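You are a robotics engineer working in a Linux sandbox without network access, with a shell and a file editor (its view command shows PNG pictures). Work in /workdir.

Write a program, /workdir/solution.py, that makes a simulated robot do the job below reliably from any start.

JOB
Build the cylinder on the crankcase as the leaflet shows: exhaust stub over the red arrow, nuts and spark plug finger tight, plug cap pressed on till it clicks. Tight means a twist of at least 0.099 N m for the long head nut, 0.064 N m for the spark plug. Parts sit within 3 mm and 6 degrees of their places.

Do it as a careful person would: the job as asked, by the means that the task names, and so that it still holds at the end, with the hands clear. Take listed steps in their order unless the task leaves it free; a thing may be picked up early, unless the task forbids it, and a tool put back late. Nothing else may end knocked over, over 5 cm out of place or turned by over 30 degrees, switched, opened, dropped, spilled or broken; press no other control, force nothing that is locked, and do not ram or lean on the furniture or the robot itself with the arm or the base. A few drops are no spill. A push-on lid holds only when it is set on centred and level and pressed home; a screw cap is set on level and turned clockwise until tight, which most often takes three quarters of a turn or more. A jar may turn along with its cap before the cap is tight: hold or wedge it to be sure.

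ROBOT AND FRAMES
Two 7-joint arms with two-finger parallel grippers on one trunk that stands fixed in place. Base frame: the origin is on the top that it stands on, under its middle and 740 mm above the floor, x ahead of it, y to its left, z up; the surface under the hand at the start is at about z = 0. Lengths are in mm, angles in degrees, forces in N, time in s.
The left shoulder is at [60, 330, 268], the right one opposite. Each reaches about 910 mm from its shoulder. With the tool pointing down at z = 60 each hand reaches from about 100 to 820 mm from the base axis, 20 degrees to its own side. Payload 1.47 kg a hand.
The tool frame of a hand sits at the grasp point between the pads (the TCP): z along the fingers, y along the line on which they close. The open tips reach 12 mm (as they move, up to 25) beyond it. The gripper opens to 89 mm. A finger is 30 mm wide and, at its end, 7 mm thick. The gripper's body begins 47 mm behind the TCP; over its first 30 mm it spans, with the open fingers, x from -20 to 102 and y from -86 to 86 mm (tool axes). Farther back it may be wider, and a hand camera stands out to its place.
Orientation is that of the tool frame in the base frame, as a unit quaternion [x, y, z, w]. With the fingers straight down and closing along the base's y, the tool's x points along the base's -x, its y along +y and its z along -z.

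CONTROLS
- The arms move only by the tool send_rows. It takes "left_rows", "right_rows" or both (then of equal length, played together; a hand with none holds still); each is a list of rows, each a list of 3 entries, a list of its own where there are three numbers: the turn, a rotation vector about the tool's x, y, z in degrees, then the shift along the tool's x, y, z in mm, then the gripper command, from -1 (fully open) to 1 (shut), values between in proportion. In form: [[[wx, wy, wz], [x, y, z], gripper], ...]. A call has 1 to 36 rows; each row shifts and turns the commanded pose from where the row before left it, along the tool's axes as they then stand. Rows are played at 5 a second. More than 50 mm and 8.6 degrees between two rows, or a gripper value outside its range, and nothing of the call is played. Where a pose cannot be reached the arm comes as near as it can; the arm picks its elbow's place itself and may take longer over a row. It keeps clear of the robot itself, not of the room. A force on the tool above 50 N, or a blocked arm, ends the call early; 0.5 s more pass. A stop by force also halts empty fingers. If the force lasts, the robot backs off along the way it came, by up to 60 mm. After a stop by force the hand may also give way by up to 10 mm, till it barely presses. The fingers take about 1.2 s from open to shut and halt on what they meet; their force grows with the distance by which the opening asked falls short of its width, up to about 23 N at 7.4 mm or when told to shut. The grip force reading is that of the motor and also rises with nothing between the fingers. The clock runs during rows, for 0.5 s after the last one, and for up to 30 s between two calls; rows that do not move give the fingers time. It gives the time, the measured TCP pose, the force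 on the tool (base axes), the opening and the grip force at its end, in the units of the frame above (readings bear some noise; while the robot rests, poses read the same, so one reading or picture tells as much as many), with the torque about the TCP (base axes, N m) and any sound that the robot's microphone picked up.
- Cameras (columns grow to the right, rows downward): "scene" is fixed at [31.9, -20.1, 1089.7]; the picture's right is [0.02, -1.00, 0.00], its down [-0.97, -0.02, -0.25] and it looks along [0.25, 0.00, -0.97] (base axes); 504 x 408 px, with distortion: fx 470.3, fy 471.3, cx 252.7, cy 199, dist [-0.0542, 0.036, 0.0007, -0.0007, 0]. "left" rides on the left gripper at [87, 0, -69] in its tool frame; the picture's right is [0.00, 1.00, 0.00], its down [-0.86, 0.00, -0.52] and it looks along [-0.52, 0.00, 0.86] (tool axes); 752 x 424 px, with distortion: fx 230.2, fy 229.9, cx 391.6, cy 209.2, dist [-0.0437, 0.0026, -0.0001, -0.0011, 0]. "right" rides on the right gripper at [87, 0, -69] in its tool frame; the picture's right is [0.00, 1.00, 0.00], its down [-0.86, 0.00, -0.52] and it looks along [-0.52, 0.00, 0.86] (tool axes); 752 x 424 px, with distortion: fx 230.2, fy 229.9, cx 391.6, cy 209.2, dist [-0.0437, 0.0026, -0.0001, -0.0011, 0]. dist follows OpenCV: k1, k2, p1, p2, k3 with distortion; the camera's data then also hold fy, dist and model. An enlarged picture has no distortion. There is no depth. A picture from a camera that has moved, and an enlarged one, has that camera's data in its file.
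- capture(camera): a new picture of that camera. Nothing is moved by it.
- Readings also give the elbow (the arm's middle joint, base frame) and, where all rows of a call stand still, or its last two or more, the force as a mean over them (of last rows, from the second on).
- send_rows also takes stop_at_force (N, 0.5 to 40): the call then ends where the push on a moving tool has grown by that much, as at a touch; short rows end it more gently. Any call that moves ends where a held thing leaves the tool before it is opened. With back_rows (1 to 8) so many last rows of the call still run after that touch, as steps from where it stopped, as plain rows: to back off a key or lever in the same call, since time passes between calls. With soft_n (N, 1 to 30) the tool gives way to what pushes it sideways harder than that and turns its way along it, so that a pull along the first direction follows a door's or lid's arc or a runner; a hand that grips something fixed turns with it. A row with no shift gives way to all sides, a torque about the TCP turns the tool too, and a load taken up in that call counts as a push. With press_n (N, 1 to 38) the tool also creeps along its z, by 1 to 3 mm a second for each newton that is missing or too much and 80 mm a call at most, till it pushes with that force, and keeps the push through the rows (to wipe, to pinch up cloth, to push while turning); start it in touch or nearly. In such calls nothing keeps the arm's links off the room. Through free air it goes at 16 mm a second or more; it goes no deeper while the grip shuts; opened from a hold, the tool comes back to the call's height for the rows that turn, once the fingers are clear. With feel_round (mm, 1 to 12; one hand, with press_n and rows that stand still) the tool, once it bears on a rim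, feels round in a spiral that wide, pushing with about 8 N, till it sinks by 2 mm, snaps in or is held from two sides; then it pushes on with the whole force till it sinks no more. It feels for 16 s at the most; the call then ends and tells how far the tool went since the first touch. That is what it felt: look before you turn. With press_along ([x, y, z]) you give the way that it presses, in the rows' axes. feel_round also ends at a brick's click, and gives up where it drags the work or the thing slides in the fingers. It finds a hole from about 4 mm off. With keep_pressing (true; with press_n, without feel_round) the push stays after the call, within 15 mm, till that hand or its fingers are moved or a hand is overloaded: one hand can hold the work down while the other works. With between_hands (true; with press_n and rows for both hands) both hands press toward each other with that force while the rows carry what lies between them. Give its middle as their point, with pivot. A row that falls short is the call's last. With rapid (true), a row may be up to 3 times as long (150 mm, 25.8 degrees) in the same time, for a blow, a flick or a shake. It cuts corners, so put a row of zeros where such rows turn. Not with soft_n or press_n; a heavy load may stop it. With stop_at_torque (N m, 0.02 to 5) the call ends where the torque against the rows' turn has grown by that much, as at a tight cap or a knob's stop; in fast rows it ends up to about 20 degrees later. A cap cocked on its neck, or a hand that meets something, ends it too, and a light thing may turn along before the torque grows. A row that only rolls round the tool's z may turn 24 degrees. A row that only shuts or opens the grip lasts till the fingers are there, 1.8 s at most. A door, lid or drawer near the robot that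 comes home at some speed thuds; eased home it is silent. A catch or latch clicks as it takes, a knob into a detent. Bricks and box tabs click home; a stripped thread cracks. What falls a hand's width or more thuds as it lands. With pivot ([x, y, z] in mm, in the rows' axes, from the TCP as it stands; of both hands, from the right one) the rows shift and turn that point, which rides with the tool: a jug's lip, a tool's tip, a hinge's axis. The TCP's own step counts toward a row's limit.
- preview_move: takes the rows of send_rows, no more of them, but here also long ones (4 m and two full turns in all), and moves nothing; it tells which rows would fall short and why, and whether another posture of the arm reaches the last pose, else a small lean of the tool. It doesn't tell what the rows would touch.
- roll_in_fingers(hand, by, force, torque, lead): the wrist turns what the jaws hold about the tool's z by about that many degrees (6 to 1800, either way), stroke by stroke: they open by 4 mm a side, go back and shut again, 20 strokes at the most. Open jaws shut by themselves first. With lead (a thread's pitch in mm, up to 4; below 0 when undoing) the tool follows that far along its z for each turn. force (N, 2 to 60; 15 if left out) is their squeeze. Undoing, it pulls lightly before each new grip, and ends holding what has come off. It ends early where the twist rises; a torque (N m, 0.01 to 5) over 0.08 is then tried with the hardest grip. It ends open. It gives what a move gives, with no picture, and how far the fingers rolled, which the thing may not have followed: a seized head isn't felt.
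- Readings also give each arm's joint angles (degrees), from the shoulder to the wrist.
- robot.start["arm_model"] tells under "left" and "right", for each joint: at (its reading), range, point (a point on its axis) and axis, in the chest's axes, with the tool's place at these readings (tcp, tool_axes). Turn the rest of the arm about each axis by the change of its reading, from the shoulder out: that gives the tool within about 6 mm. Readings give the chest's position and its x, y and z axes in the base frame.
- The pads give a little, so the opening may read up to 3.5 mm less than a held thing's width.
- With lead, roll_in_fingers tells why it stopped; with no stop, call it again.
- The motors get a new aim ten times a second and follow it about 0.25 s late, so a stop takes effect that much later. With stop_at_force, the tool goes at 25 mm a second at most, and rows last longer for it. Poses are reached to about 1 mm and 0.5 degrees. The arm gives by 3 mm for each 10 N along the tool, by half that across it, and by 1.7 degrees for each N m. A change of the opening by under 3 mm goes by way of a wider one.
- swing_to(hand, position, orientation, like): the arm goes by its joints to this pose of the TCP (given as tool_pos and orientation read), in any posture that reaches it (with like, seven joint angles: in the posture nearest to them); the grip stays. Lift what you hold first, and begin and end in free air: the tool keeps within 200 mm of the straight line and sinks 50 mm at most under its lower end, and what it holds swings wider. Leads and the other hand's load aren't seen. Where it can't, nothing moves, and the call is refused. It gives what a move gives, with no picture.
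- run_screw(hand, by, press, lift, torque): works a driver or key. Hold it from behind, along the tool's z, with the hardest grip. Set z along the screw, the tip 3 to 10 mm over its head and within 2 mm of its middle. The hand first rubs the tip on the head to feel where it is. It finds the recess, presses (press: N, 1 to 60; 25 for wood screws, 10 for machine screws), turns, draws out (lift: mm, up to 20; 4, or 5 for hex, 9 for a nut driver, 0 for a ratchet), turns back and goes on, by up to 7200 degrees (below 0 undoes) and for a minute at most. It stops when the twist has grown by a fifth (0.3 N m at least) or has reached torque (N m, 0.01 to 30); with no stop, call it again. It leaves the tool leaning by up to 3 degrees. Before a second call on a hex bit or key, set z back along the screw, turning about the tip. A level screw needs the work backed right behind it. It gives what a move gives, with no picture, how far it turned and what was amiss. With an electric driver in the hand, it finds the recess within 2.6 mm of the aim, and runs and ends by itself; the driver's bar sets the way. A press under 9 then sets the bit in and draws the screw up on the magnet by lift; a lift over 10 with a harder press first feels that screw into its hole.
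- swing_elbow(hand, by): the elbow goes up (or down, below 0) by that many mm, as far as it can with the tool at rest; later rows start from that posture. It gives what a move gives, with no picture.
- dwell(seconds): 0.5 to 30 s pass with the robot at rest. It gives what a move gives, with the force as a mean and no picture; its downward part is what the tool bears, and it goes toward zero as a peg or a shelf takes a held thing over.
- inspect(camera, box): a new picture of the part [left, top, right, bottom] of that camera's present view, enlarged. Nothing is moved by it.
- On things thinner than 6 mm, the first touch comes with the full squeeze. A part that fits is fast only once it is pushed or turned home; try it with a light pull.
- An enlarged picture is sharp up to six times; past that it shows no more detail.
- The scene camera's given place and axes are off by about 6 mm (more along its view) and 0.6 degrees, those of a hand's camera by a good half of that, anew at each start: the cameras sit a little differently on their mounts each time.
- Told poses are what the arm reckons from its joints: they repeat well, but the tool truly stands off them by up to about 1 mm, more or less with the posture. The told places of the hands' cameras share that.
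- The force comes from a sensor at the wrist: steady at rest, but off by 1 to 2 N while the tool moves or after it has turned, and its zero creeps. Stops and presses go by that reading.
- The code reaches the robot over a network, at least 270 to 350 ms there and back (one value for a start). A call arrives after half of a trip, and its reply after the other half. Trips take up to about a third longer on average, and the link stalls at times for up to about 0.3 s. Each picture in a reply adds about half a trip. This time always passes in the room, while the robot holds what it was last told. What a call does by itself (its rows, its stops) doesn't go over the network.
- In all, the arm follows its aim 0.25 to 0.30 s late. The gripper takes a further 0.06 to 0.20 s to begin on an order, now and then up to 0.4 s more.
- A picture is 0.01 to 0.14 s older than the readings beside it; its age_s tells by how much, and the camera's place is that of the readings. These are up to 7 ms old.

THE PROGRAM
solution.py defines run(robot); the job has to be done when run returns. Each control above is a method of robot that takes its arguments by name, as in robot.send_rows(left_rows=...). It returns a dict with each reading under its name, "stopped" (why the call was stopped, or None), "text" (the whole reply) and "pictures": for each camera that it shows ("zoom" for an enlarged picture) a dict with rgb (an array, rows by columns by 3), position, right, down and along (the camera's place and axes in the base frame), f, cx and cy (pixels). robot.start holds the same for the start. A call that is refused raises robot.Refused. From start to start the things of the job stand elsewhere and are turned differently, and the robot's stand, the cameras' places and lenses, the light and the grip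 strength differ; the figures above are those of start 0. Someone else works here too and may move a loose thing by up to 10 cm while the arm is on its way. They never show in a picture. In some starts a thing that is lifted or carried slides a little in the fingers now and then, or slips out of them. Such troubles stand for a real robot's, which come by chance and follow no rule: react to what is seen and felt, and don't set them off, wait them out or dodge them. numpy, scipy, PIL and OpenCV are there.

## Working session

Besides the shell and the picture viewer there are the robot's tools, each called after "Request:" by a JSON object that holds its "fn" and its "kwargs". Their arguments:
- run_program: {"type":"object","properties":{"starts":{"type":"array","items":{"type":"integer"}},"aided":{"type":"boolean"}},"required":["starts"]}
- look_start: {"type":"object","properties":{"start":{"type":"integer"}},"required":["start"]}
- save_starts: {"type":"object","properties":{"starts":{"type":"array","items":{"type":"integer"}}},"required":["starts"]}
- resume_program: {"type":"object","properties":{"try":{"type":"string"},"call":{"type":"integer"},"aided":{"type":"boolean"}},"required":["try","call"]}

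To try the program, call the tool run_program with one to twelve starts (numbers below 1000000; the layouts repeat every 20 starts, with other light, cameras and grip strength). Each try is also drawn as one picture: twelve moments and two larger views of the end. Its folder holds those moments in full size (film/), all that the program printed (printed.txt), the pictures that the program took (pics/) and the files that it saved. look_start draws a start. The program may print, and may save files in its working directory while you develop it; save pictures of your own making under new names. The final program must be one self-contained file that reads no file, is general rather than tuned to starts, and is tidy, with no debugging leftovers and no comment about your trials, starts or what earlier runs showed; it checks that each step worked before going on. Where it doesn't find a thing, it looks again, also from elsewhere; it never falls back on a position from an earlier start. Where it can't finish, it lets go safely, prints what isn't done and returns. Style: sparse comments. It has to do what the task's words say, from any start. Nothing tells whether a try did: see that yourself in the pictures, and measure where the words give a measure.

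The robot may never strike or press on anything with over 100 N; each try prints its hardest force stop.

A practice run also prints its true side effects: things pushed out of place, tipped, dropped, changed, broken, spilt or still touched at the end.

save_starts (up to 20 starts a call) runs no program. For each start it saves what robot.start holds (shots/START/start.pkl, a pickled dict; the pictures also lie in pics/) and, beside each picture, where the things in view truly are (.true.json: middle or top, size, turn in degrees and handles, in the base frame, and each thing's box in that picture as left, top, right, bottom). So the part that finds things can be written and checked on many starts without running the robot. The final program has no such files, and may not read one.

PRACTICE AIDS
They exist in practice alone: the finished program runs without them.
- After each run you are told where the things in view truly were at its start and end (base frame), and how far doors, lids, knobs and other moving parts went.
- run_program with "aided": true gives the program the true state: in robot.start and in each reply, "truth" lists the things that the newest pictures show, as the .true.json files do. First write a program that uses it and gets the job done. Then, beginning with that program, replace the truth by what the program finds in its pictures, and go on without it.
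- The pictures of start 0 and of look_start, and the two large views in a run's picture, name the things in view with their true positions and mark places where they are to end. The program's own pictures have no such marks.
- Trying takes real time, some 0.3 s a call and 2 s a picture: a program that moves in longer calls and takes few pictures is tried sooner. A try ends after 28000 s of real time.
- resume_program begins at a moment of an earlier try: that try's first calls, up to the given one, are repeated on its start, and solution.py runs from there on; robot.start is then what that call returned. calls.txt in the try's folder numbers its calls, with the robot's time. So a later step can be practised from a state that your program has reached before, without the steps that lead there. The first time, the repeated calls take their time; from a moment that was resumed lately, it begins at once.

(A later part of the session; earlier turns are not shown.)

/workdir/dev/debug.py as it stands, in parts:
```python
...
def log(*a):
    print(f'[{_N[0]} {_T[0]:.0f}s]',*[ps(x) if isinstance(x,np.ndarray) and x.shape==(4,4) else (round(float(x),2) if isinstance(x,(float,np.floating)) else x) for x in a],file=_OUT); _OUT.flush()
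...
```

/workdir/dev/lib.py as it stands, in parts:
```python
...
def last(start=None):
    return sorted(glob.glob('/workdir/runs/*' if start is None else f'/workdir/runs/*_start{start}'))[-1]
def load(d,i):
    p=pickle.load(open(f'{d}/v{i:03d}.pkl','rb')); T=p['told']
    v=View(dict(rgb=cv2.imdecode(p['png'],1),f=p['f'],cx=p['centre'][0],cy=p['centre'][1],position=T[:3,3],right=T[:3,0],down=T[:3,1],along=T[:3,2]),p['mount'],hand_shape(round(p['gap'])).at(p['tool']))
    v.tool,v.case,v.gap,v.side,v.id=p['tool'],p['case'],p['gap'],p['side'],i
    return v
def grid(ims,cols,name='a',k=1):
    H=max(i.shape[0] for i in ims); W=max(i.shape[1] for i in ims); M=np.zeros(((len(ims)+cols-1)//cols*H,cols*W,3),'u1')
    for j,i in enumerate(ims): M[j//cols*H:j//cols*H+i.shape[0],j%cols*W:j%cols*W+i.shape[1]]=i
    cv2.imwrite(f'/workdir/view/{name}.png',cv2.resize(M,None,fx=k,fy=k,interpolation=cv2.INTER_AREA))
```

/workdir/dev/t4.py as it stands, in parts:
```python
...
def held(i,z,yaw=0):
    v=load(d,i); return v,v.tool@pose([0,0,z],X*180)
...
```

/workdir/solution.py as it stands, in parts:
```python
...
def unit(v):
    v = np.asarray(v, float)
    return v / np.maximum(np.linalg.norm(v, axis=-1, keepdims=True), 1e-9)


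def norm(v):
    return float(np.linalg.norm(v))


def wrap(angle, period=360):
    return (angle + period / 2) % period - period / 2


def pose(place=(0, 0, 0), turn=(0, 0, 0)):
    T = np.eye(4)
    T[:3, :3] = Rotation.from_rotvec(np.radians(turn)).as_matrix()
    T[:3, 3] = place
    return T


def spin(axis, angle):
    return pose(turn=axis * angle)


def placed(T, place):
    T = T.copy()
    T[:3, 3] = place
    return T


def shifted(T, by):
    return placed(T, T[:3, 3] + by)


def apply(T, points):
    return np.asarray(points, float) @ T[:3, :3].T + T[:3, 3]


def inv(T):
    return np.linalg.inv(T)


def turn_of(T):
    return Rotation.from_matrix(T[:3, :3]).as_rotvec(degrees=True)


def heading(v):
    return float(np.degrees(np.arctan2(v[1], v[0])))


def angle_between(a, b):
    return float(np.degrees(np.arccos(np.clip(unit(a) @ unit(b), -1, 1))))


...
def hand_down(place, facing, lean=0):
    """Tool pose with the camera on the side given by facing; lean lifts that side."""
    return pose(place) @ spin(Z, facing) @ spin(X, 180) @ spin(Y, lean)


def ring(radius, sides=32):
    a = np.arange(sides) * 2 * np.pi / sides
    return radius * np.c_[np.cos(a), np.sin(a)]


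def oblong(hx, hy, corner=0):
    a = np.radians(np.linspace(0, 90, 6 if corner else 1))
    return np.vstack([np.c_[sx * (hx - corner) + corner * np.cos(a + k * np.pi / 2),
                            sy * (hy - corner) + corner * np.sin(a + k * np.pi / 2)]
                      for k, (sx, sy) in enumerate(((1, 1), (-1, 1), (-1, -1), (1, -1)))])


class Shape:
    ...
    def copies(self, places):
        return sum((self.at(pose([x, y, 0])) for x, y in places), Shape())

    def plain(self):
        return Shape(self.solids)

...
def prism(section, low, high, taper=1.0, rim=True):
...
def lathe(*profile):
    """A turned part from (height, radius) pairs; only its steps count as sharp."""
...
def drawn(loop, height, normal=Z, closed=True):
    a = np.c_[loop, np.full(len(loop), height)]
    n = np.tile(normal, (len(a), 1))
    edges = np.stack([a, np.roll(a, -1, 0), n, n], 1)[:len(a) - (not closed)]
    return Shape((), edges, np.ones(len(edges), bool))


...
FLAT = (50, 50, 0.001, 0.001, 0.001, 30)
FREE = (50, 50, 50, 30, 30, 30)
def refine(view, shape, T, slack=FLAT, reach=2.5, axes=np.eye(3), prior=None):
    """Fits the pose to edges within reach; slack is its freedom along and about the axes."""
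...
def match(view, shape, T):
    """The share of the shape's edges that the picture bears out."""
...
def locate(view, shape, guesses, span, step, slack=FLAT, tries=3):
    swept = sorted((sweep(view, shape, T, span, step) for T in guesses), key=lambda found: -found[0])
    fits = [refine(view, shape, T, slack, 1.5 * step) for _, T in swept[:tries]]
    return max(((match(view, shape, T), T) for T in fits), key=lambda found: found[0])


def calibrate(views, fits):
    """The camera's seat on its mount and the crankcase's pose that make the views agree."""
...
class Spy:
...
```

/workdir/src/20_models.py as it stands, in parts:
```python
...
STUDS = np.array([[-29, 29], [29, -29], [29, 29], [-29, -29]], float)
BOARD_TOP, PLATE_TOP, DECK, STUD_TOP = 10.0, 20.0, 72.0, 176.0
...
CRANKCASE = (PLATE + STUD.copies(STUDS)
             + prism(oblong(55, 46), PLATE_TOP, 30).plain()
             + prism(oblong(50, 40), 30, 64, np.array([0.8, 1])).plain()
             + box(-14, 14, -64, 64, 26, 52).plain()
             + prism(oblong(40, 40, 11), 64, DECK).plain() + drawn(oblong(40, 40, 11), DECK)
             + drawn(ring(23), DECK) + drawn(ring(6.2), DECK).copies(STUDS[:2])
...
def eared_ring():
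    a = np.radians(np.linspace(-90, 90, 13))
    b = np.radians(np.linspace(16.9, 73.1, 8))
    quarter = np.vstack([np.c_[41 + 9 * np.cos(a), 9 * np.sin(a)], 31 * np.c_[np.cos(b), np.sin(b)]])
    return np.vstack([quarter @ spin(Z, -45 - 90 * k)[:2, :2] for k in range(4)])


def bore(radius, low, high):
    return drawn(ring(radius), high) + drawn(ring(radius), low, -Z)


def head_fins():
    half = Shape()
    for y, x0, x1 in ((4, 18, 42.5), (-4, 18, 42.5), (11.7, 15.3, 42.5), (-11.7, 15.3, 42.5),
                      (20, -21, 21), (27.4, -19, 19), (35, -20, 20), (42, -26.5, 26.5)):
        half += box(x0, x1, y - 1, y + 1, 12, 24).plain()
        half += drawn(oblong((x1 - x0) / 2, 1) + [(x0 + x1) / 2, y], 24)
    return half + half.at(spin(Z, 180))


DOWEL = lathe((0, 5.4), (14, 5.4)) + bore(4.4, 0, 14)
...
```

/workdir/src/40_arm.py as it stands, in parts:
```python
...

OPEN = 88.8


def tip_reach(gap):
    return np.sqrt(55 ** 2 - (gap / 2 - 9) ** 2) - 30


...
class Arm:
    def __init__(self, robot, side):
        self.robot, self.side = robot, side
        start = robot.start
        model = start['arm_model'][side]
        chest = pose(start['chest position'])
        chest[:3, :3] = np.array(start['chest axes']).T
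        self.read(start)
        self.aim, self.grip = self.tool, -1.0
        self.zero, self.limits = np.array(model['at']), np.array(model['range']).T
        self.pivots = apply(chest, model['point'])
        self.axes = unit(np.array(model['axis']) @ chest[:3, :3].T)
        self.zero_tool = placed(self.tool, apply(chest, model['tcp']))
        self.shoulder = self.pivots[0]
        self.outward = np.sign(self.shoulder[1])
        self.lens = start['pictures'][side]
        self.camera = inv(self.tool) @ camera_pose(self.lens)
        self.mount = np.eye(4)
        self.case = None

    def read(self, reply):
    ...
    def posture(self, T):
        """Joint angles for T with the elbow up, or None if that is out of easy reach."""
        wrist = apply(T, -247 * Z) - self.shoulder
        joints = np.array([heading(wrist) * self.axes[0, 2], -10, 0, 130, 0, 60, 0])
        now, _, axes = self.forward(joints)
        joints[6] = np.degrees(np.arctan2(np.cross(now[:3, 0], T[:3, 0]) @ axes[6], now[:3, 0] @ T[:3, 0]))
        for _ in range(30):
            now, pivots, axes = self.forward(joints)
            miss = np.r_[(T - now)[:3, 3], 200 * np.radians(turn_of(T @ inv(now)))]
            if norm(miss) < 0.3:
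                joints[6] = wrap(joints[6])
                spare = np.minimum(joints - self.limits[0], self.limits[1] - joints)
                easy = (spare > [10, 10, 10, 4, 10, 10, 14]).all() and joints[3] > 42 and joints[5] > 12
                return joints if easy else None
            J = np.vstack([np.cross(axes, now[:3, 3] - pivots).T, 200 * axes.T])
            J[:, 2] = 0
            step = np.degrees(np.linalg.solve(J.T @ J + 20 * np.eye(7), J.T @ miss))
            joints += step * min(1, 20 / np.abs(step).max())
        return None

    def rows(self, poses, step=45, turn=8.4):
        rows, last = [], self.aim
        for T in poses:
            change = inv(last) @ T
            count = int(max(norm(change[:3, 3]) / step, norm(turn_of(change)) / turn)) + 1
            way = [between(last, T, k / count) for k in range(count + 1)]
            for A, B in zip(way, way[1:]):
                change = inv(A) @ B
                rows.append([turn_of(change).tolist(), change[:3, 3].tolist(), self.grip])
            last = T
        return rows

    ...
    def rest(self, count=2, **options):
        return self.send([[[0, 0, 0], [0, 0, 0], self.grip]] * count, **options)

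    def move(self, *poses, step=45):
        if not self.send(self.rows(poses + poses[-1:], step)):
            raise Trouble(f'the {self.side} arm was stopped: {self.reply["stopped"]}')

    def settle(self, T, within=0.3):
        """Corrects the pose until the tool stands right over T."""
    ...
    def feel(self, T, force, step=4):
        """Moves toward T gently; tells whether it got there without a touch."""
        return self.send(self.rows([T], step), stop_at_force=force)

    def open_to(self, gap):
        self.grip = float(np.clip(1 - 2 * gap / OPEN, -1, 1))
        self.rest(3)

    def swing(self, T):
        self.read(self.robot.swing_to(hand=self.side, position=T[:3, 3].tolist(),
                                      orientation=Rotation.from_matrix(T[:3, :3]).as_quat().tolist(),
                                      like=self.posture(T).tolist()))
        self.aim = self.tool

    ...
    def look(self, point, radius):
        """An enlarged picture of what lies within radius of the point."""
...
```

View /workdir/start0/pics/000_scene.png

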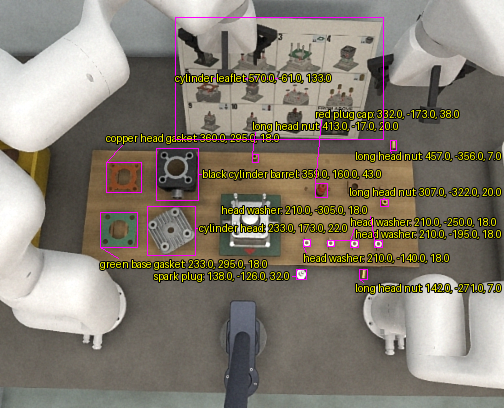

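```bash
cd /workdir && python3 - <<'E'
import pickle
for d in ('004_start0','005_start0','006_start9'):
    L=pickle.load(open(f'runs/{d}/log.pkl','rb')); print(d,list(L.keys()))
E
ls view; cat dev/m.py; cat dev/truth.py; python3 - <<'E'
import json
print(json.dumps(json.load(open('/workdir/shots/9/pics/000_left.true.json')))[:1500])
E
```

```text
004_start0 ['leaf00', 'leaf01', 'leaf10', 'leaf11', 'leaf20', 'leaf21', 'case_top', 'case_side', 'stud_side', 'deck_side', 'washer', 'cap', 'plug', 'nut_lying', 'cap2', 'nut', 'holder', 'dowel', 'nut2', 'copper', 'barrel', 'green', 'head', 'barrel2', 'copper2']
005_start0 ['hand_f-1', 'hand_f0', 'hand_f1', 'hand_f_all', 'hand_s', 'hand_s_all', 'right0_all', 'right0_tips', 'right45_all', 'right45_tips', 'right90_all', 'right90_tips', 'right135_all', 'right135_tips', 'right180_all', 'right180_tips', 'right225_all', 'right225_tips', 'right270_all', 'right270_tips', 'left270_all', 'left270_tips', 'left225_all', 'left225_tips', 'left180_all', 'left180_tips', 'left135_all', 'left135_tips', 'left90_all', 'left90_tips', 'left45_all', 'left45_tips', 'left0_all', 'left0_tips']
006_start9 ['C', 'survey_left', 'survey_right', 'truth', 'right150', 'right255', 'right45', 'left150', 'left255', 'left45']
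a.png
b.png
c.png
d.png
left0_all.png
left135_all.png
left180_all.png
left225_all.png
left270_all.png
left45_all.png
left90_all.png
r_barrel.png
r_copper.png
r_green.png
r_head.png
right0_all.png
right135_all.png
right180_all.png
right225_all.png
right270_all.png
right45_all.png
right90_all.png
sc0.png
sc12.png
sc16.png
sc4.png
sc8.png
import sys, cv2, numpy as np, os
# usage: m.py out cols scale files...
out,cols,sc=sys.argv[1],int(sys.argv[2]),float(sys.argv[3])
ims=[]
for f in sys.argv[4:]:
    im=cv2.imread(f)
    if im is None: print('missing',f); continue
    im=cv2.resize(im,None,fx=sc,fy=sc,interpolation=cv2.INTER_AREA if sc<1 else cv2.INTER_CUBIC)
    cv2.putText(im,os.path.basename(f)[:-4],(3,14),0,0.5,(0,255,255),1)
    ims.append(im)
H=max(i.shape[0] for i in ims); W=max(i.shape[1] for i in ims)
rows=(len(ims)+cols-1)//cols
M=np.zeros((rows*H,cols*W,3),np.uint8)
for k,i in enumerate(ims): M[k//cols*H:k//cols*H+i.shape[0],k%cols*W:k%cols*W+i.shape[1]]=i
cv2.imwrite('/workdir/view/'+out+'.png',M)
import json
def truth(s):
    out={}
    for c in ('scene','left','right'):
        for t in json.load(open(f'/workdir/shots/{s}/pics/000_{c}.true.json'))['things']:
            out[(t['name'],tuple(t.get('centre',t.get('top'))))]=t
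    return sorted(out.values(),key=lambda t:t['name'])
if __name__=='__main__':
  for s in range(20):
    print('---',s)
    last=None
    line=''
    for t in truth(s):
        n=t['name'].split()[-1] if 'gasket' not in t['name'] else t['name'].split()[0]
        if n!=last: line+=' | '+n
        last=n
        line+=' (%d,%d,%d y%d t%d)'%(*t['centre'],t['yaw'],t['tilt'])
    print(line)
{"time_s": 0.0, "things": [{"name": "green base gasket", "centre": [283.0, 345.0, 18.0], "size": [80.0, 80.0, 1.0], "yaw": -90.0, "tilt": 0, "foot_top_z": [17.0, 18.0], "box": [541, 26, 616, 95]}, {"name": "black cylinder barrel", "centre": [437.0, 187.0, 43.0], "size": [90.0, 106.0, 66.0], "yaw": -76.0, "tilt": 0, "foot_top_z": [10.0, 76.0], "box": [429, 133, 495, 211]}, {"name": "copper head gasket", "centre": [410.0, 345.0, 18.0], "size": [76.0, 76.0, 1.0], "yaw": -90.0, "tilt": 0, "foot_top_z": [17.0, 18.0], "box": [521, 125, 578, 170]}, {"name": "cylinder head", "centre": [275.0, 210.0, 22.0], "size": [88.0, 88.0, 24.0], "yaw": -90.0, "tilt": 0, "foot_top_z": [10.0, 34.0], "box": [450, 11, 529, 89]}, {"name": "hollow dowel", "centre": [162.0, -61.0, 7.0], "size": [11.0, 11.0, 14.0], "yaw": 28.0, "tilt": 0, "foot_top_z": [0.0, 14.0]}, {"name": "head washer", "centre": [260.0, -90.0, 18.0], "size": [16.0, 16.0, 2.0], "yaw": -90.0, "tilt": 0, "foot_top_z": [17.0, 19.0], "box": [260, 34, 274, 49]}, {"name": "head washer", "centre": [260.0, -145.0, 18.0], "size": [16.0, 16.0, 2.0], "yaw": -90.0, "tilt": 0, "foot_top_z": [17.0, 19.0], "box": [221, 36, 234, 50]}, {"name": "head washer", "centre": [260.0, -200.0, 18.0], "size": [16.0, 16.0, 2.0], "yaw": -90.0, "tilt": 0, "foot_top_z": [17.0, 19.0], "box": [183, 38, 197, 52]}, {"name": "head washer", "centre": [260.0, -255.0, 18.0], "size":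 [16.0, 16.0, 2.0], "yaw": -90.0, "tilt": 0, "foot_top_z": [17.0, 19.0], "box": [147, 40, 1
```

```bash
cd /workdir && python3 - <<'E'
exec(open('dev/lib.py').read())
L=pickle.load(open('runs/004_start0/log.pkl','rb'))
g=lambda n:L[n]['rgb'][:,:,::-1]
grid([g(n) for n in ('leaf00','leaf01','leaf10','leaf11','leaf20','leaf21')],2,'a')
grid([g(n) for n in ('case_top','case_side','stud_side','deck_side','washer','holder','green','copper2')],2,'b',0.9)
E
```

```text
(no output)
```

View /workdir/view/a.png

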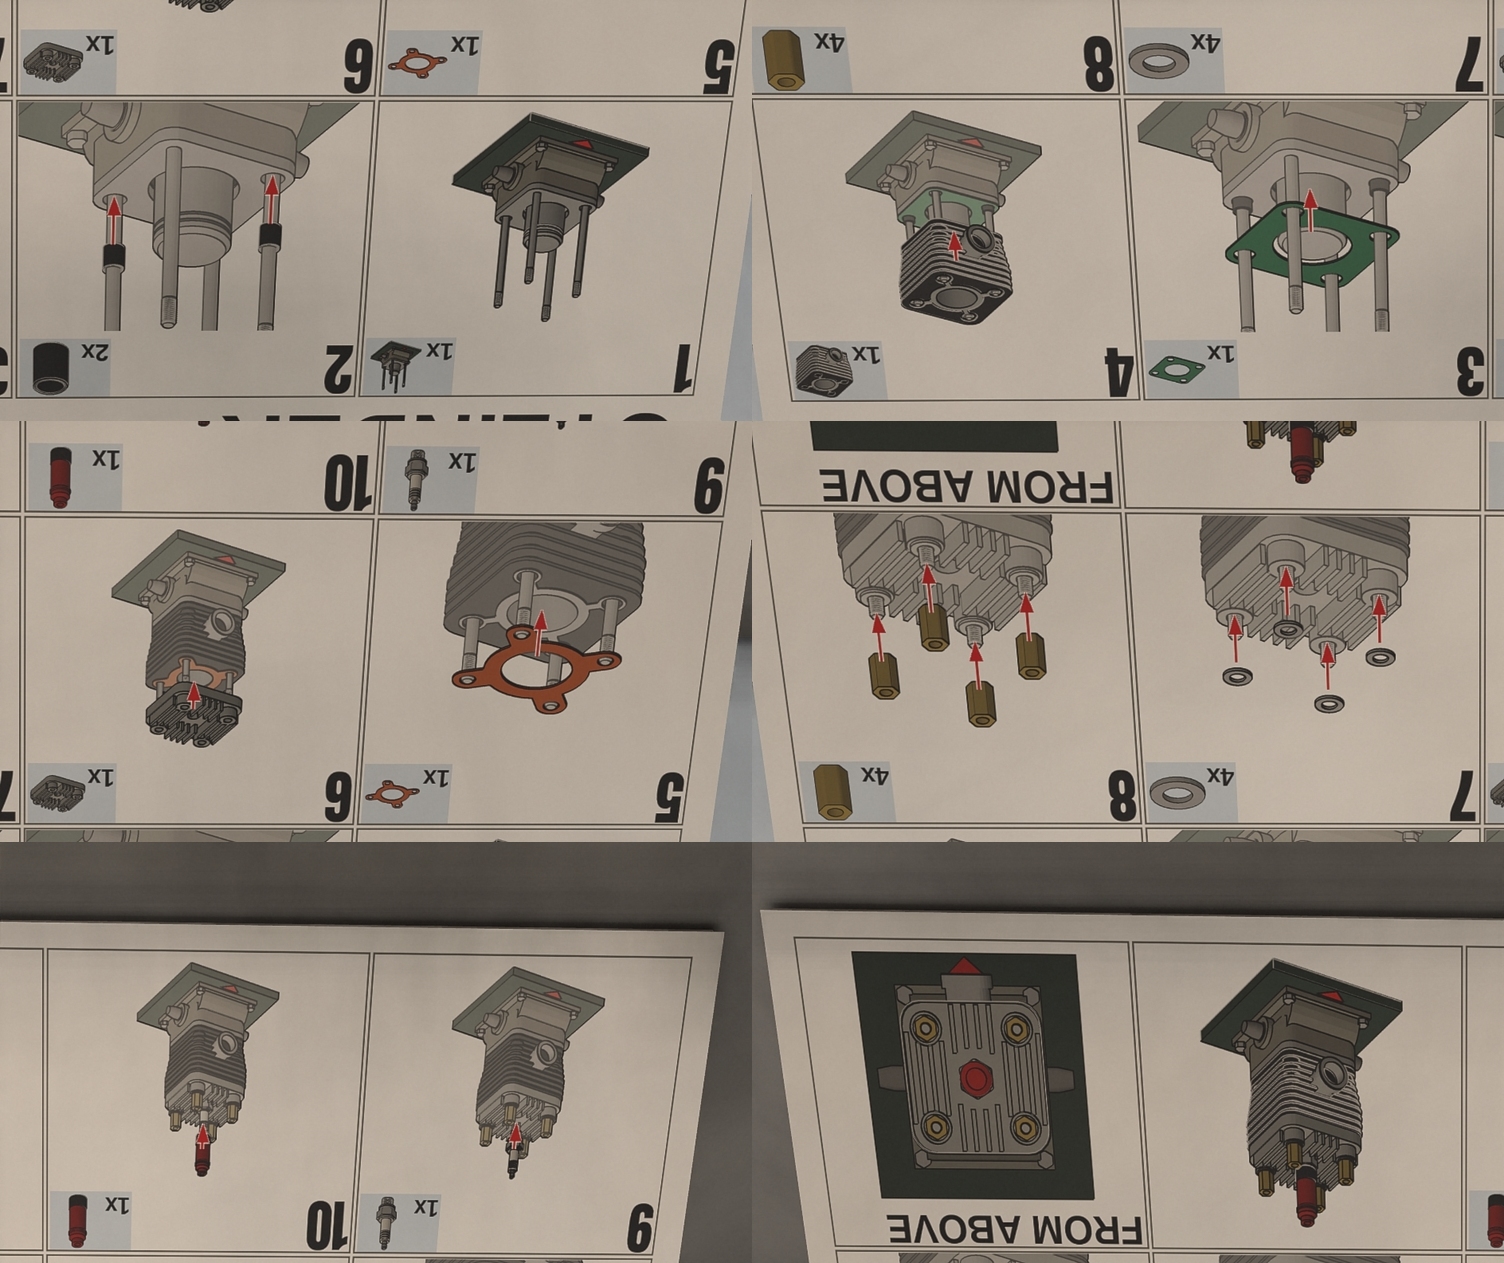

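View /workdir/view/b.png

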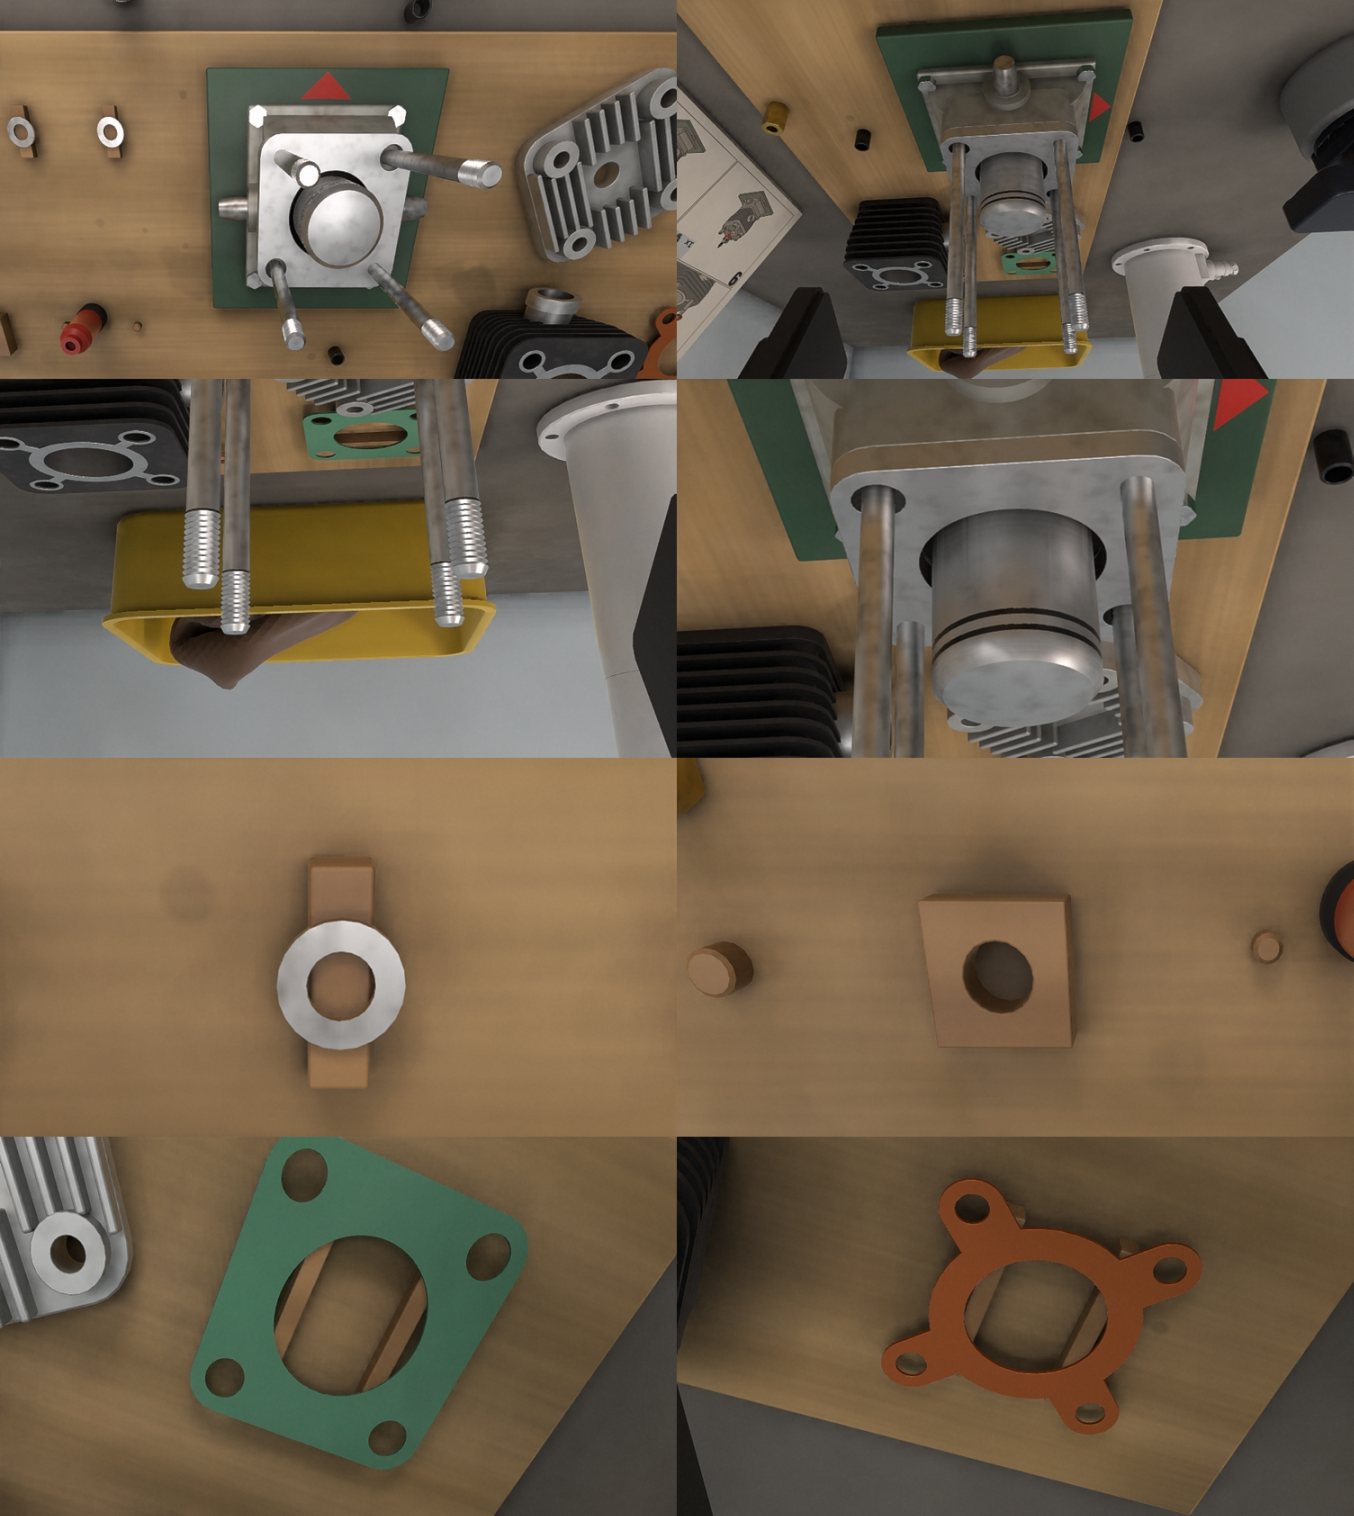

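```bash
cd /workdir && python3 - <<'E'
s=open('src/20_models.py').read()
i=s.index('DOWEL = ')
s=s[:i]+'''DOWEL = lathe((0.1, 5.25), (13.9, 5.25)) + bore(4.4, 0, 14)
WASHER = lathe((0, 8), (1.6, 8)).plain() + bore(8, 0, 1.6) + bore(4.3, 0, 1.6)
NUT = prism(ring(7.25, 6), 0.1, 19.9) + bore(3.7, 0, 20)
PLUG = (lathe((0, 6.7), (11, 6.7), (11, 9.9), (13, 9.9), (13.1, 9.2), (16.8, 9.2))
        + prism(ring(11.9, 6), 16.8, 25.4)
        + lathe((25.4, 9.6), (27.8, 9.4), (27.8, 6), (54, 5.9), (54, 2.4), (58, 2.4), (60, 3.15), (64, 2.2)))
CAP = (lathe((0, 10.4), (11.9, 10.4), (12.3, 9.5), (12.3, 9.5), (39.6, 9.5), (41.5, 10.3), (47.4, 9.5),
             (50.5, 6.5), (50.5, 6.5), (55.6, 6.5)) + drawn(ring(3.4), 55.6))
BASE_GASKET = (prism(oblong(40, 40, 11), 0, 1).plain() + drawn(oblong(40, 40, 11), 1)
               + drawn(ring(23), 1) + drawn(ring(6.2), 1).copies(STUDS))
HEAD_GASKET = ((prism(ring(31), 0, 1) + prism(ring(9), 0, 1).copies(STUDS)).plain()
               + drawn(eared_ring(), 1) + drawn(ring(20.8), 1) + drawn(ring(4.7), 1).copies(STUDS))
STUB = lathe((42, 14), (52, 14), (52, 16), (60, 16)) + drawn(ring(10.8), 60)
STUB = STUB.at(pose([0, 0, 25.4], -90 * Y))
BARREL = ((prism(oblong(40, 40, 12.5), 0, 42, 45 / 40) + prism(oblong(45, 45, 14), 42, 66)).plain()
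          + STUB + drawn(oblong(44.8, 44.8, 14), 66) + drawn(ring(20.3), 66) + drawn(ring(27), 66)
          + (drawn(ring(5.9), 66) + drawn(ring(8.1), 66)).copies(STUDS))
HEAD = (prism(oblong(43.7, 43.7, 13.7), 0, 11.7) + drawn(ring(7.5), 11.7) + head_fins()
        + (prism(ring(9.8), 11.7, 24) + drawn(ring(4.5), 24)).copies(STUDS))
'''
s=s.replace('y + 1, 12, 24)','y + 1, 11.7, 23)').replace('[(x0 + x1) / 2, y], 24)','[(x0 + x1) / 2, y], 23)')
open('src/20_models.py','w').write(s)
s=open('src/40_arm.py').read()
s=s.replace('''    def rows(self, poses''','''    def arc(self, A, B):
        """Poses from A to B round the shoulder, rolling the way that the wrist can."""
        def polar(T):
            out = T[:3, 3] - self.shoulder
            lean = unit(np.cross(-Z, T[:3, 2])) * angle_between(-Z, T[:3, 2])
            away = heading(apply(T, -WRIST * Z) - self.shoulder)
            facing = away + wrap(heading((pose(turn=-lean) @ T)[:3, 0]) - away)
            return np.r_[norm(out[:2]), out[2], heading(out), facing, lean]

        a, b = polar(A), polar(B)
        count = int(max(1.2 * norm((B - A)[:3, 3]) / 45, norm((b - a)[3:]) / 7.5)) + 1
        return [pose(self.shoulder + apply(spin(Z, q[2]), [q[0], 0, q[1]]), q[4:]) @ hand_down(0, q[3])
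                for q in np.linspace(a, b, count + 1)]

    def rows(self, poses''').replace('-247 * Z','-WRIST * Z').replace('OPEN = 88.8\n','OPEN, WRIST = 88.8, 247.0\n')
open('src/40_arm.py','w').write(s)
E
cat > dev/build.py <<'E'
import sys,glob
# usage: build.py [extra files...]   (no extra = final build)
s=''.join(open(f).read() for f in sorted(glob.glob('/workdir/src/*.py')))
for f in sys.argv[1:]: s+='\n'+open('/workdir/dev/'+f+'.py').read()
compile(s,'solution.py','exec')
open('/workdir/solution.py','w').write(s)
print(len(s.split('\n')),'lines')
E
cat > dev/exp.py <<'E'
def setup(robot,state=None):
    global L,R,RB
    RB=robot=Spy(robot)
    if state: 
        for k,v in state['start'].items(): robot.start.setdefault(k,v)
        robot.start['pictures']={s:dict(rgb=np.zeros((424,752,3)),**state['lens'][s]) for s in ('left','right')}
    L,R=Arm(robot,'left'),Arm(robot,'right')
    if state:
        for A in (L,R): A.mount,A.case,A.camera=[np.array(x) for x in state[A.side]]
def save():
    st=dict(start={'arm_model':RB.start['arm_model']},lens={A.side:{k:np.array(v).tolist() for k,v in A.lens.items() if k!='rgb'} for A in (L,R)})
    for A in (L,R): st[A.side]=[x.tolist() for x in (A.mount,A.case,A.camera)]
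    open('state.py','w').write('STATE='+repr(st)+'\n')
def go(A,T,h=290):
    a=placed(A.aim,[*A.aim[:2,3],max(h,A.aim[2,3])]); b=placed(T,[*T[:2,3],max(h,T[2,3])])
    A.move(*A.arc(a,b),T)
def park(A): go(A,hand_down([330,A.outward*480,340],0))
def cal(A,C):
    away=heading(C-A.shoulder); vs=[];fs=[]
    for f in (-105,0,105):
        go(A,hand_down(C+240*Z,away+f),240); A.rest(2)
        v=A.look(C+105*Z,95); m,T=locate(v,CRANKCASE,[pose(C)],14,2,FREE); vs.append(v); fs.append(T)
    A.mount,A.case,e=calibrate(vs,fs); log('cal',A.side,A.mount,A.case,e,A.joints)
def tr(name): return [(t['centre'],t['yaw'],t['tilt']) for t in _TRUTH[0] if name in t['name']]
def pick(A,shape,T0,rad,height,point,facing,width,opening,period=0,lean=0):
    G=hand_down(point,facing,lean)@pose(-Z*tip_reach(width))
    A.grip=1-2*opening/OPEN
    go(A,shifted(T0@G,Z*(height-point[2]+25)))
    v=A.look(apply(T0,Z*height/2),rad); m,T=locate(v,shape,[T0],5,1,FLAT if period else FLAT[:5]+(0.001,)); log('seen',v.id,m,T,(T-T0)[:3,3])
    up=shifted(T@G,Z*(height-point[2]+4)); A.move(up); A.settle(up)
    log('down',A.feel(T@G,6),A.tool); A.open_to(0); held=inv(A.tool)@T; held[1,3]=inv(G)[1,3]; log('gap',A.gap,A.force)
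    A.move(shifted(A.aim,Z*30)); return held
def inhand(A,shape,held,rad,height):
    v=A.look(apply(A.tool@held,Z*height/2),rad)
    T=refine(v,shape,A.tool@held,(3,3,3,3,3,3),2,A.tool[:3,:3]); log('  free',(inv(A.tool)@T-held)[:3,3],turn_of(inv(A.tool)@T@inv(held)),match(v,shape,T))
    T=refine(v,shape,A.tool@held,(3,3,.01,1,1,1),2,A.tool[:3,:3]); log('  inhand',v.id,(inv(A.tool)@T-held)[:3,3],turn_of(inv(A.tool)@T@inv(held)),match(v,shape,T),A.gap)
    return inv(A.tool)@T
def put(A,shape,held,rad,height,xy,yaw,top,end,opening,name,force=4,release=True):
    at=lambda z: A.case@pose([*xy,z],Z*yaw)@inv(held)
    go(A,at(top+12)); held=inhand(A,shape,held,rad,height)
    A.move(at(top+3)); A.settle(at(top+3))
    ok=A.feel(at(end),force); A.rest(2); log(name,'in',ok,inv(A.case)@A.tool@held,A.force)
    if not release: return held
    v=A.look(apply(A.tool@held,Z*height/2),rad*1.5); log(v.id,tr(name))
    A.open_to(opening); A.feel(shifted(A.aim,Z*20),8); A.move(placed(A.aim,[*A.aim[:2,3],225]))
    v=A.look(apply(A.case,[*xy,end]),rad*1.5); log(v.id,tr(name),A.joints)
def P(x,y,z,yaw=-90): return pose([x,y,z],Z*(yaw+90))
E
cat > dev/e1.py <<'E'
def run(robot):
    setup(robot); C=np.array([300,90,0.])
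    L.swing(hand_down([380,330,360],0)); R.swing(hand_down([380,-250,340],0)); park(L)
    cal(R,C)
    for p,k,yaw in (((351,-136,10),0,135),((172,-22,0),1,-45)):
        h=pick(R,DOWEL,P(*p),18,14,[0,0,6],0,11,25)
        put(R,DOWEL,h,18,14,STUDS[k],yaw,STUD_TOP,104,17,'dowel')
    park(R); cal(L,C); save()
    h=pick(L,BASE_GASKET,P(283,395,17),60,1,[0,0,-2.5],0,80,OPEN,90)
    put(L,BASE_GASKET,h,55,1,(0,0),0,STUD_TOP,73,OPEN,'green')
    B=P(409,276,10,47)@pose([8,0,0])
    h=pick(L,BARREL,B,70,66,[30,0,46],-90,30,40,360)
    put(L,BARREL,h,70,66,(0,0),0,STUD_TOP,70,38,'barrel',8)
    h=pick(L,HEAD_GASKET,P(410,395,17),60,1,[0,0,-2.5],0,62,74,90)
    put(L,HEAD_GASKET,h,55,1,(0,0),0,STUD_TOP,138,72,'copper')
    h=pick(L,HEAD,P(248,275,10,-100),65,24,[29,0,15],-90,27,38,180)
    put(L,HEAD,h,60,24,(0,0),0,STUD_TOP,137,36,'cylinder head',8)
    park(L)
E
python3 dev/build.py debug exp e1
```

```text
709 lines
```

Request:
{"fn": "run_program", "kwargs": {"starts": [4], "aided": true}}

```text
start 4: the program ran to its end; ended at 283 s after 152 calls; force stops 0; side effects: none; picture: runs/009_start4/film.png
truly, at the start (base frame, mm): green base gasket middle [283.0, 395.0, 18.0], turned -90.0 degrees; black cylinder barrel middle [409.0, 276.0, 43.0], turned 47.0 degrees; copper head gasket middle [410.0, 395.0, 18.0], turned -90.0 degrees; cylinder head middle [248.0, 275.0, 22.0], turned -100.0 degrees; hollow dowel middle [351.0, -136.0, 17.0], turned -59.0 degrees; hollow dowel middle [172.0, -22.0, 7.0], turned -8.0 degrees; head washer middle [260.0, -40.0, 18.0], turned -90.0 degrees; head washer middle [260.0, -95.0, 18.0], turned -90.0 degrees; head washer middle [260.0, -150.0, 18.0], turned -90.0 degrees; head washer middle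 [260.0, -205.0, 18.0], turned -90.0 degrees; long head nut middle [437.0, 132.0, 20.0], turned -112.0 degrees; long head nut middle [382.0, -33.0, 20.0], turned 76.0 degrees; long head nut middle [381.0, -192.0, 20.0], turned 28.0 degrees; long head nut middle [432.0, -17.0, 20.0], turned 104.0 degrees; spark plug middle [419.0, -98.0, 42.0], turned -147.0 degrees; red plug cap middle [424.0, -273.0, 38.0], turned -168.0 degrees
truly, at the end (base frame, mm): green base gasket middle [299.0, 91.0, 73.0], turned -90.0 degrees; black cylinder barrel middle [293.0, 90.0, 106.0], turned -89.0 degrees; copper head gasket middle [300.0, 90.0, 140.0], turned -90.0 degrees; cylinder head middle [300.0, 90.0, 152.0], turned -90.0 degrees; hollow dowel middle [271.0, 119.0, 72.0], turned 108.0 degrees; hollow dowel middle [329.0, 61.0, 72.0], turned -53.0 degrees; head washer middle [260.0, -40.0, 18.0], turned -90.0 degrees; head washer middle [260.0, -95.0, 18.0], turned -90.0 degrees; head washer middle [260.0, -150.0, 18.0], turned -90.0 degrees; head washer middle [260.0, -205.0, 18.0], turned -90.0 degrees; long head nut middle [437.0, 132.0, 20.0], turned -112.0 degrees; long head nut middle [382.0, -33.0, 20.0], turned 76.0 degrees; long head nut middle [381.0, -192.0, 20.0], turned 28.0 degrees; long head nut middle [432.0, -17.0, 20.0], turned 104.0 degrees; spark plug middle [419.0, -98.0, 42.0], turned -147.0 degrees; red plug cap middle [424.0, -273.0, 38.0], turned -168.0 degrees
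```

```bash
cd /workdir; cut -c1-260 runs/009_start4/out.txt; ls runs/009_start4 | grep -v pkl; tail -3 runs/009_start4/calls.txt | cut -c1-200
```

```text
[12 28s] cal right [-0.22 -1.1   2.91] yaw 0.0 tilt 0.4 [299.65  89.95   0.  ] yaw -0.2 tilt 0.0 0.24 [  21.5    2.9   39.5  112.3   -2.    65.7 -103.6]
[14 35s] seen 4 0.67 [ 350.98 -135.93   10.  ] yaw 0.0 tilt 0.0 [-0.02  0.07  0.  ]
[21 45s] down True [ 350.4 -136.6   40.9] yaw 0.1 tilt 179.8
[22 47s] gap 10.8 [0.06 0.11 0.22]
[25 54s]   free [0.07 0.16 0.87] [ 0.31  1.61 -0.21] 0.86
[25 54s]   inhand 5 [0.74 0.21 0.  ] [ 0.03  0.67 -0.06] 0.78 10.8
[29 64s] dowel in True [-28.97  28.95 105.09] yaw 135.2 tilt 0.3 [0.07 0.   0.16]
[30 64s] 6 [([271.0, 119.0, 113.0], 75.0, 0), ([172.0, -22.0, 7.0], -8.0, 0)]
[34 70s] 7 [([271.0, 119.0, 72.0], 108.0, 0), ([172.0, -22.0, 7.0], -8.0, 0)] [ 18.3   8.   49.4 110.9  -7.9  64.5 -64.1]
[36 76s] seen 8 0.68 [171.8  -21.62   0.  ] yaw 0.0 tilt 0.0 [-0.2   0.38  0.  ]
[41 84s] down True [171.7 -21.4  30.7] yaw -0.1 tilt 179.5
[42 86s] gap 10.8 [-0.02  0.26  0.17]
[45 91s]   free [-0.72  0.67  1.11] [-0.    1.64 -0.74] 0.86
[45 91s]   inhand 9 [0.09 0.7  0.  ] [ 0.09 -0.39 -0.11] 0.75 10.8
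[52 103s]   > send_rows right {'stop_at_force': 4} ["stopped in row 13 (right hand): the force on the tool changed by as much as was asked; the commanded pose now lies on the row's line, as far along as the tool got"] [328.5, 61.0, 163.9] [0.1, -0.3, 0.2] [0.0
[53 104s] dowel in False [ 28.71 -29.27 133.3 ] yaw -45.0 tilt 0.3 [ 0.14 -0.33  0.22]
[54 104s] 10 [([271.0, 119.0, 72.0], 108.0, 0), ([329.0, 61.0, 140.0], -54.0, 1)]
[58 109s] 11 [([271.0, 119.0, 72.0], 108.0, 0), ([329.0, 61.0, 72.0], -53.0, 0)] [-42.  -21.9  89.1 115.3  24.2  66.8  82.5]
[68 135s] cal left [ 2.18 -2.48 -0.07] yaw 0.0 tilt 0.2 [300.32  89.28   0.  ] yaw 0.1 tilt 0.0 0.57 [  6.7 -31.5  32.8 139.3  17.7  68.8  88.9]
[70 140s] seen 15 0.98 [283.45 394.35  17.  ] yaw 0.1 tilt 0.0 [ 0.45 -0.65 -0.  ]
[75 147s] down True [283.7 394.5  30.2] yaw 0.1 tilt 179.8
[76 149s] gap 79.9 [-0.05 -0.22  0.34]
[79 155s]   free [ 0.5  -0.49  0.38] [-0.34 -0.15 -0.15] 0.83
[79 155s]   inhand 16 [ 0.84 -0.49  0.  ] [-0.32  0.07 -0.15] 0.82 79.9
[83 164s]   > send_rows left {'stop_at_force': 4} ["stopped in row 18 (left hand): the force on the tool changed by as much as was asked; the commanded pose now lies on the row's line, as far along as the tool got"] [299.1, 89.5, 130.2] [0.7, -0.8, 0.5] [0.02,
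[84 165s] green in False [ -0.03   0.62 116.7 ] yaw 0.0 tilt 0.3 [ 0.03 -0.09  0.25]
[85 165s] 17 [([299.0, 89.0, 118.0], -90.0, 0)]
[89 170s] 18 [([299.0, 91.0, 73.0], -90.0, 0)] [ 23.5 -26.7  19.5 141.5   9.3  64.4  37. ]
[91 175s] seen 19 0.78 [403.67 281.03  10.  ] yaw 137.3 tilt 0.0 [ 0.52 -0.43 -0.  ]
[94 180s] down True [382.4 301.4  80.8] yaw 47.2 tilt 179.9
[95 182s] gap 30.0 [-1.27 -0.39  0.52]
[98 189s]   free [ 0.69 -0.9   0.84] [ 0.31 -0.41 -0.27] 0.89
[98 189s]   inhand 20 [ 1.88 -1.66  0.  ] [ 0.77 -0.07  0.03] 0.7 30.0
[100 198s]   > send_rows left {'stop_at_force': 8} ["stopped in row 28 (left hand): the force on the tool changed by as much as was asked; the commanded pose now lies on the row's line, as far along as the tool got"] [330.8, 90.3, 143.9] [-0.5, -0.5, -5.0] [0.
[101 199s] barrel in False [ 1.04 -0.87 73.5 ] yaw -0.1 tilt 0.3 [-1.34 -1.26 -4.73]
[102 199s] 21 [([293.0, 90.0, 107.0], -90.0, 1)]
[106 205s] 22 [([293.0, 90.0, 106.0], -89.0, 0)] [ 37.3 -20.5   3.3 137.9   2.3  63.1 -50.6]
[108 211s] seen 23 0.99 [411.02 394.36  17.  ] yaw 0.0 tilt 0.0 [ 1.02 -0.64 -0.  ]
[112 216s] down True [410.6 393.9  35.3] yaw 0.3 tilt 179.7
[113 218s] gap 62.0 [-0.11 -0.03  0.14]
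[116 224s]   free [-0.65  0.06  0.28] [ 0.23 -0.13  0.06] 0.85
[116 224s]   inhand 24 [-0.37  0.05  0.  ] [ 0.17 -0.01  0.06] 0.86 62.0
[123 236s]   > send_rows left {'stop_at_force': 4} ["stopped in row 11 (left hand): the force on the tool changed by as much as was asked; the commanded pose now lies on the row's line, as far along as the tool got"] [301.5, 88.9, 159.9] [-0.4, 0.5, 1.2] [-0.0
[124 237s] copper in False [  1.13  -0.36 141.2 ] yaw -0.0 tilt 0.3 [-0.49  0.44  0.85]
[125 237s] 25 [([300.0, 89.0, 142.0], -90.0, 0)]
[129 242s] 26 [([300.0, 90.0, 140.0], -90.0, 0)] [ 22.4 -26.9  20.3 141.5   9.7  64.2  36.8]
[131 248s] seen 27 0.82 [248.39 273.9   10.  ] yaw -10.2 tilt 0.0 [ 0.39 -1.1  -0.  ]
[138 258s] down True [276.9 268.7  49.5] yaw -100.1 tilt 179.9
[139 260s] gap 28.0 [-0.49 -0.04  0.56]
[142 265s]   free [-0.44 -0.4   0.18] [0.08 0.2  0.18] 0.83
[142 265s]   inhand 28 [-0.31 -0.46  0.  ] [0.14 0.23 0.2 ] 0.83 28.0
[146 272s] cylinder head in True [  0.08  -0.29 140.38] yaw 0.0 tilt 0.1 [-1.23  0.99  2.86]
[147 272s] 29 [([300.0, 90.0, 152.0], -90.0, 0)]
[151 278s] 30 [([300.0, 90.0, 152.0], -90.0, 0)] [ 45.4 -20.9  -3.1 138.1  -1.4  62.8 -46.9]
calls.txt
film
film.png
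out.txt
pics
printed.txt
solution.py
state.py
150 278.5 s send_rows
151 278.8 s inspect
152 283.3 s send_rows
```

```bash
cd /workdir
python3 - <<'E'
exec(open('dev/lib.py').read())
d=last()
grid([load(d,i).rgb.astype('u1')[:,:,::-1] for i in (4,5,6,7,16,17,18,20,22,24,26,27,28,29,30)],3,'a',0.7)
E
```

```text
(no output)
```

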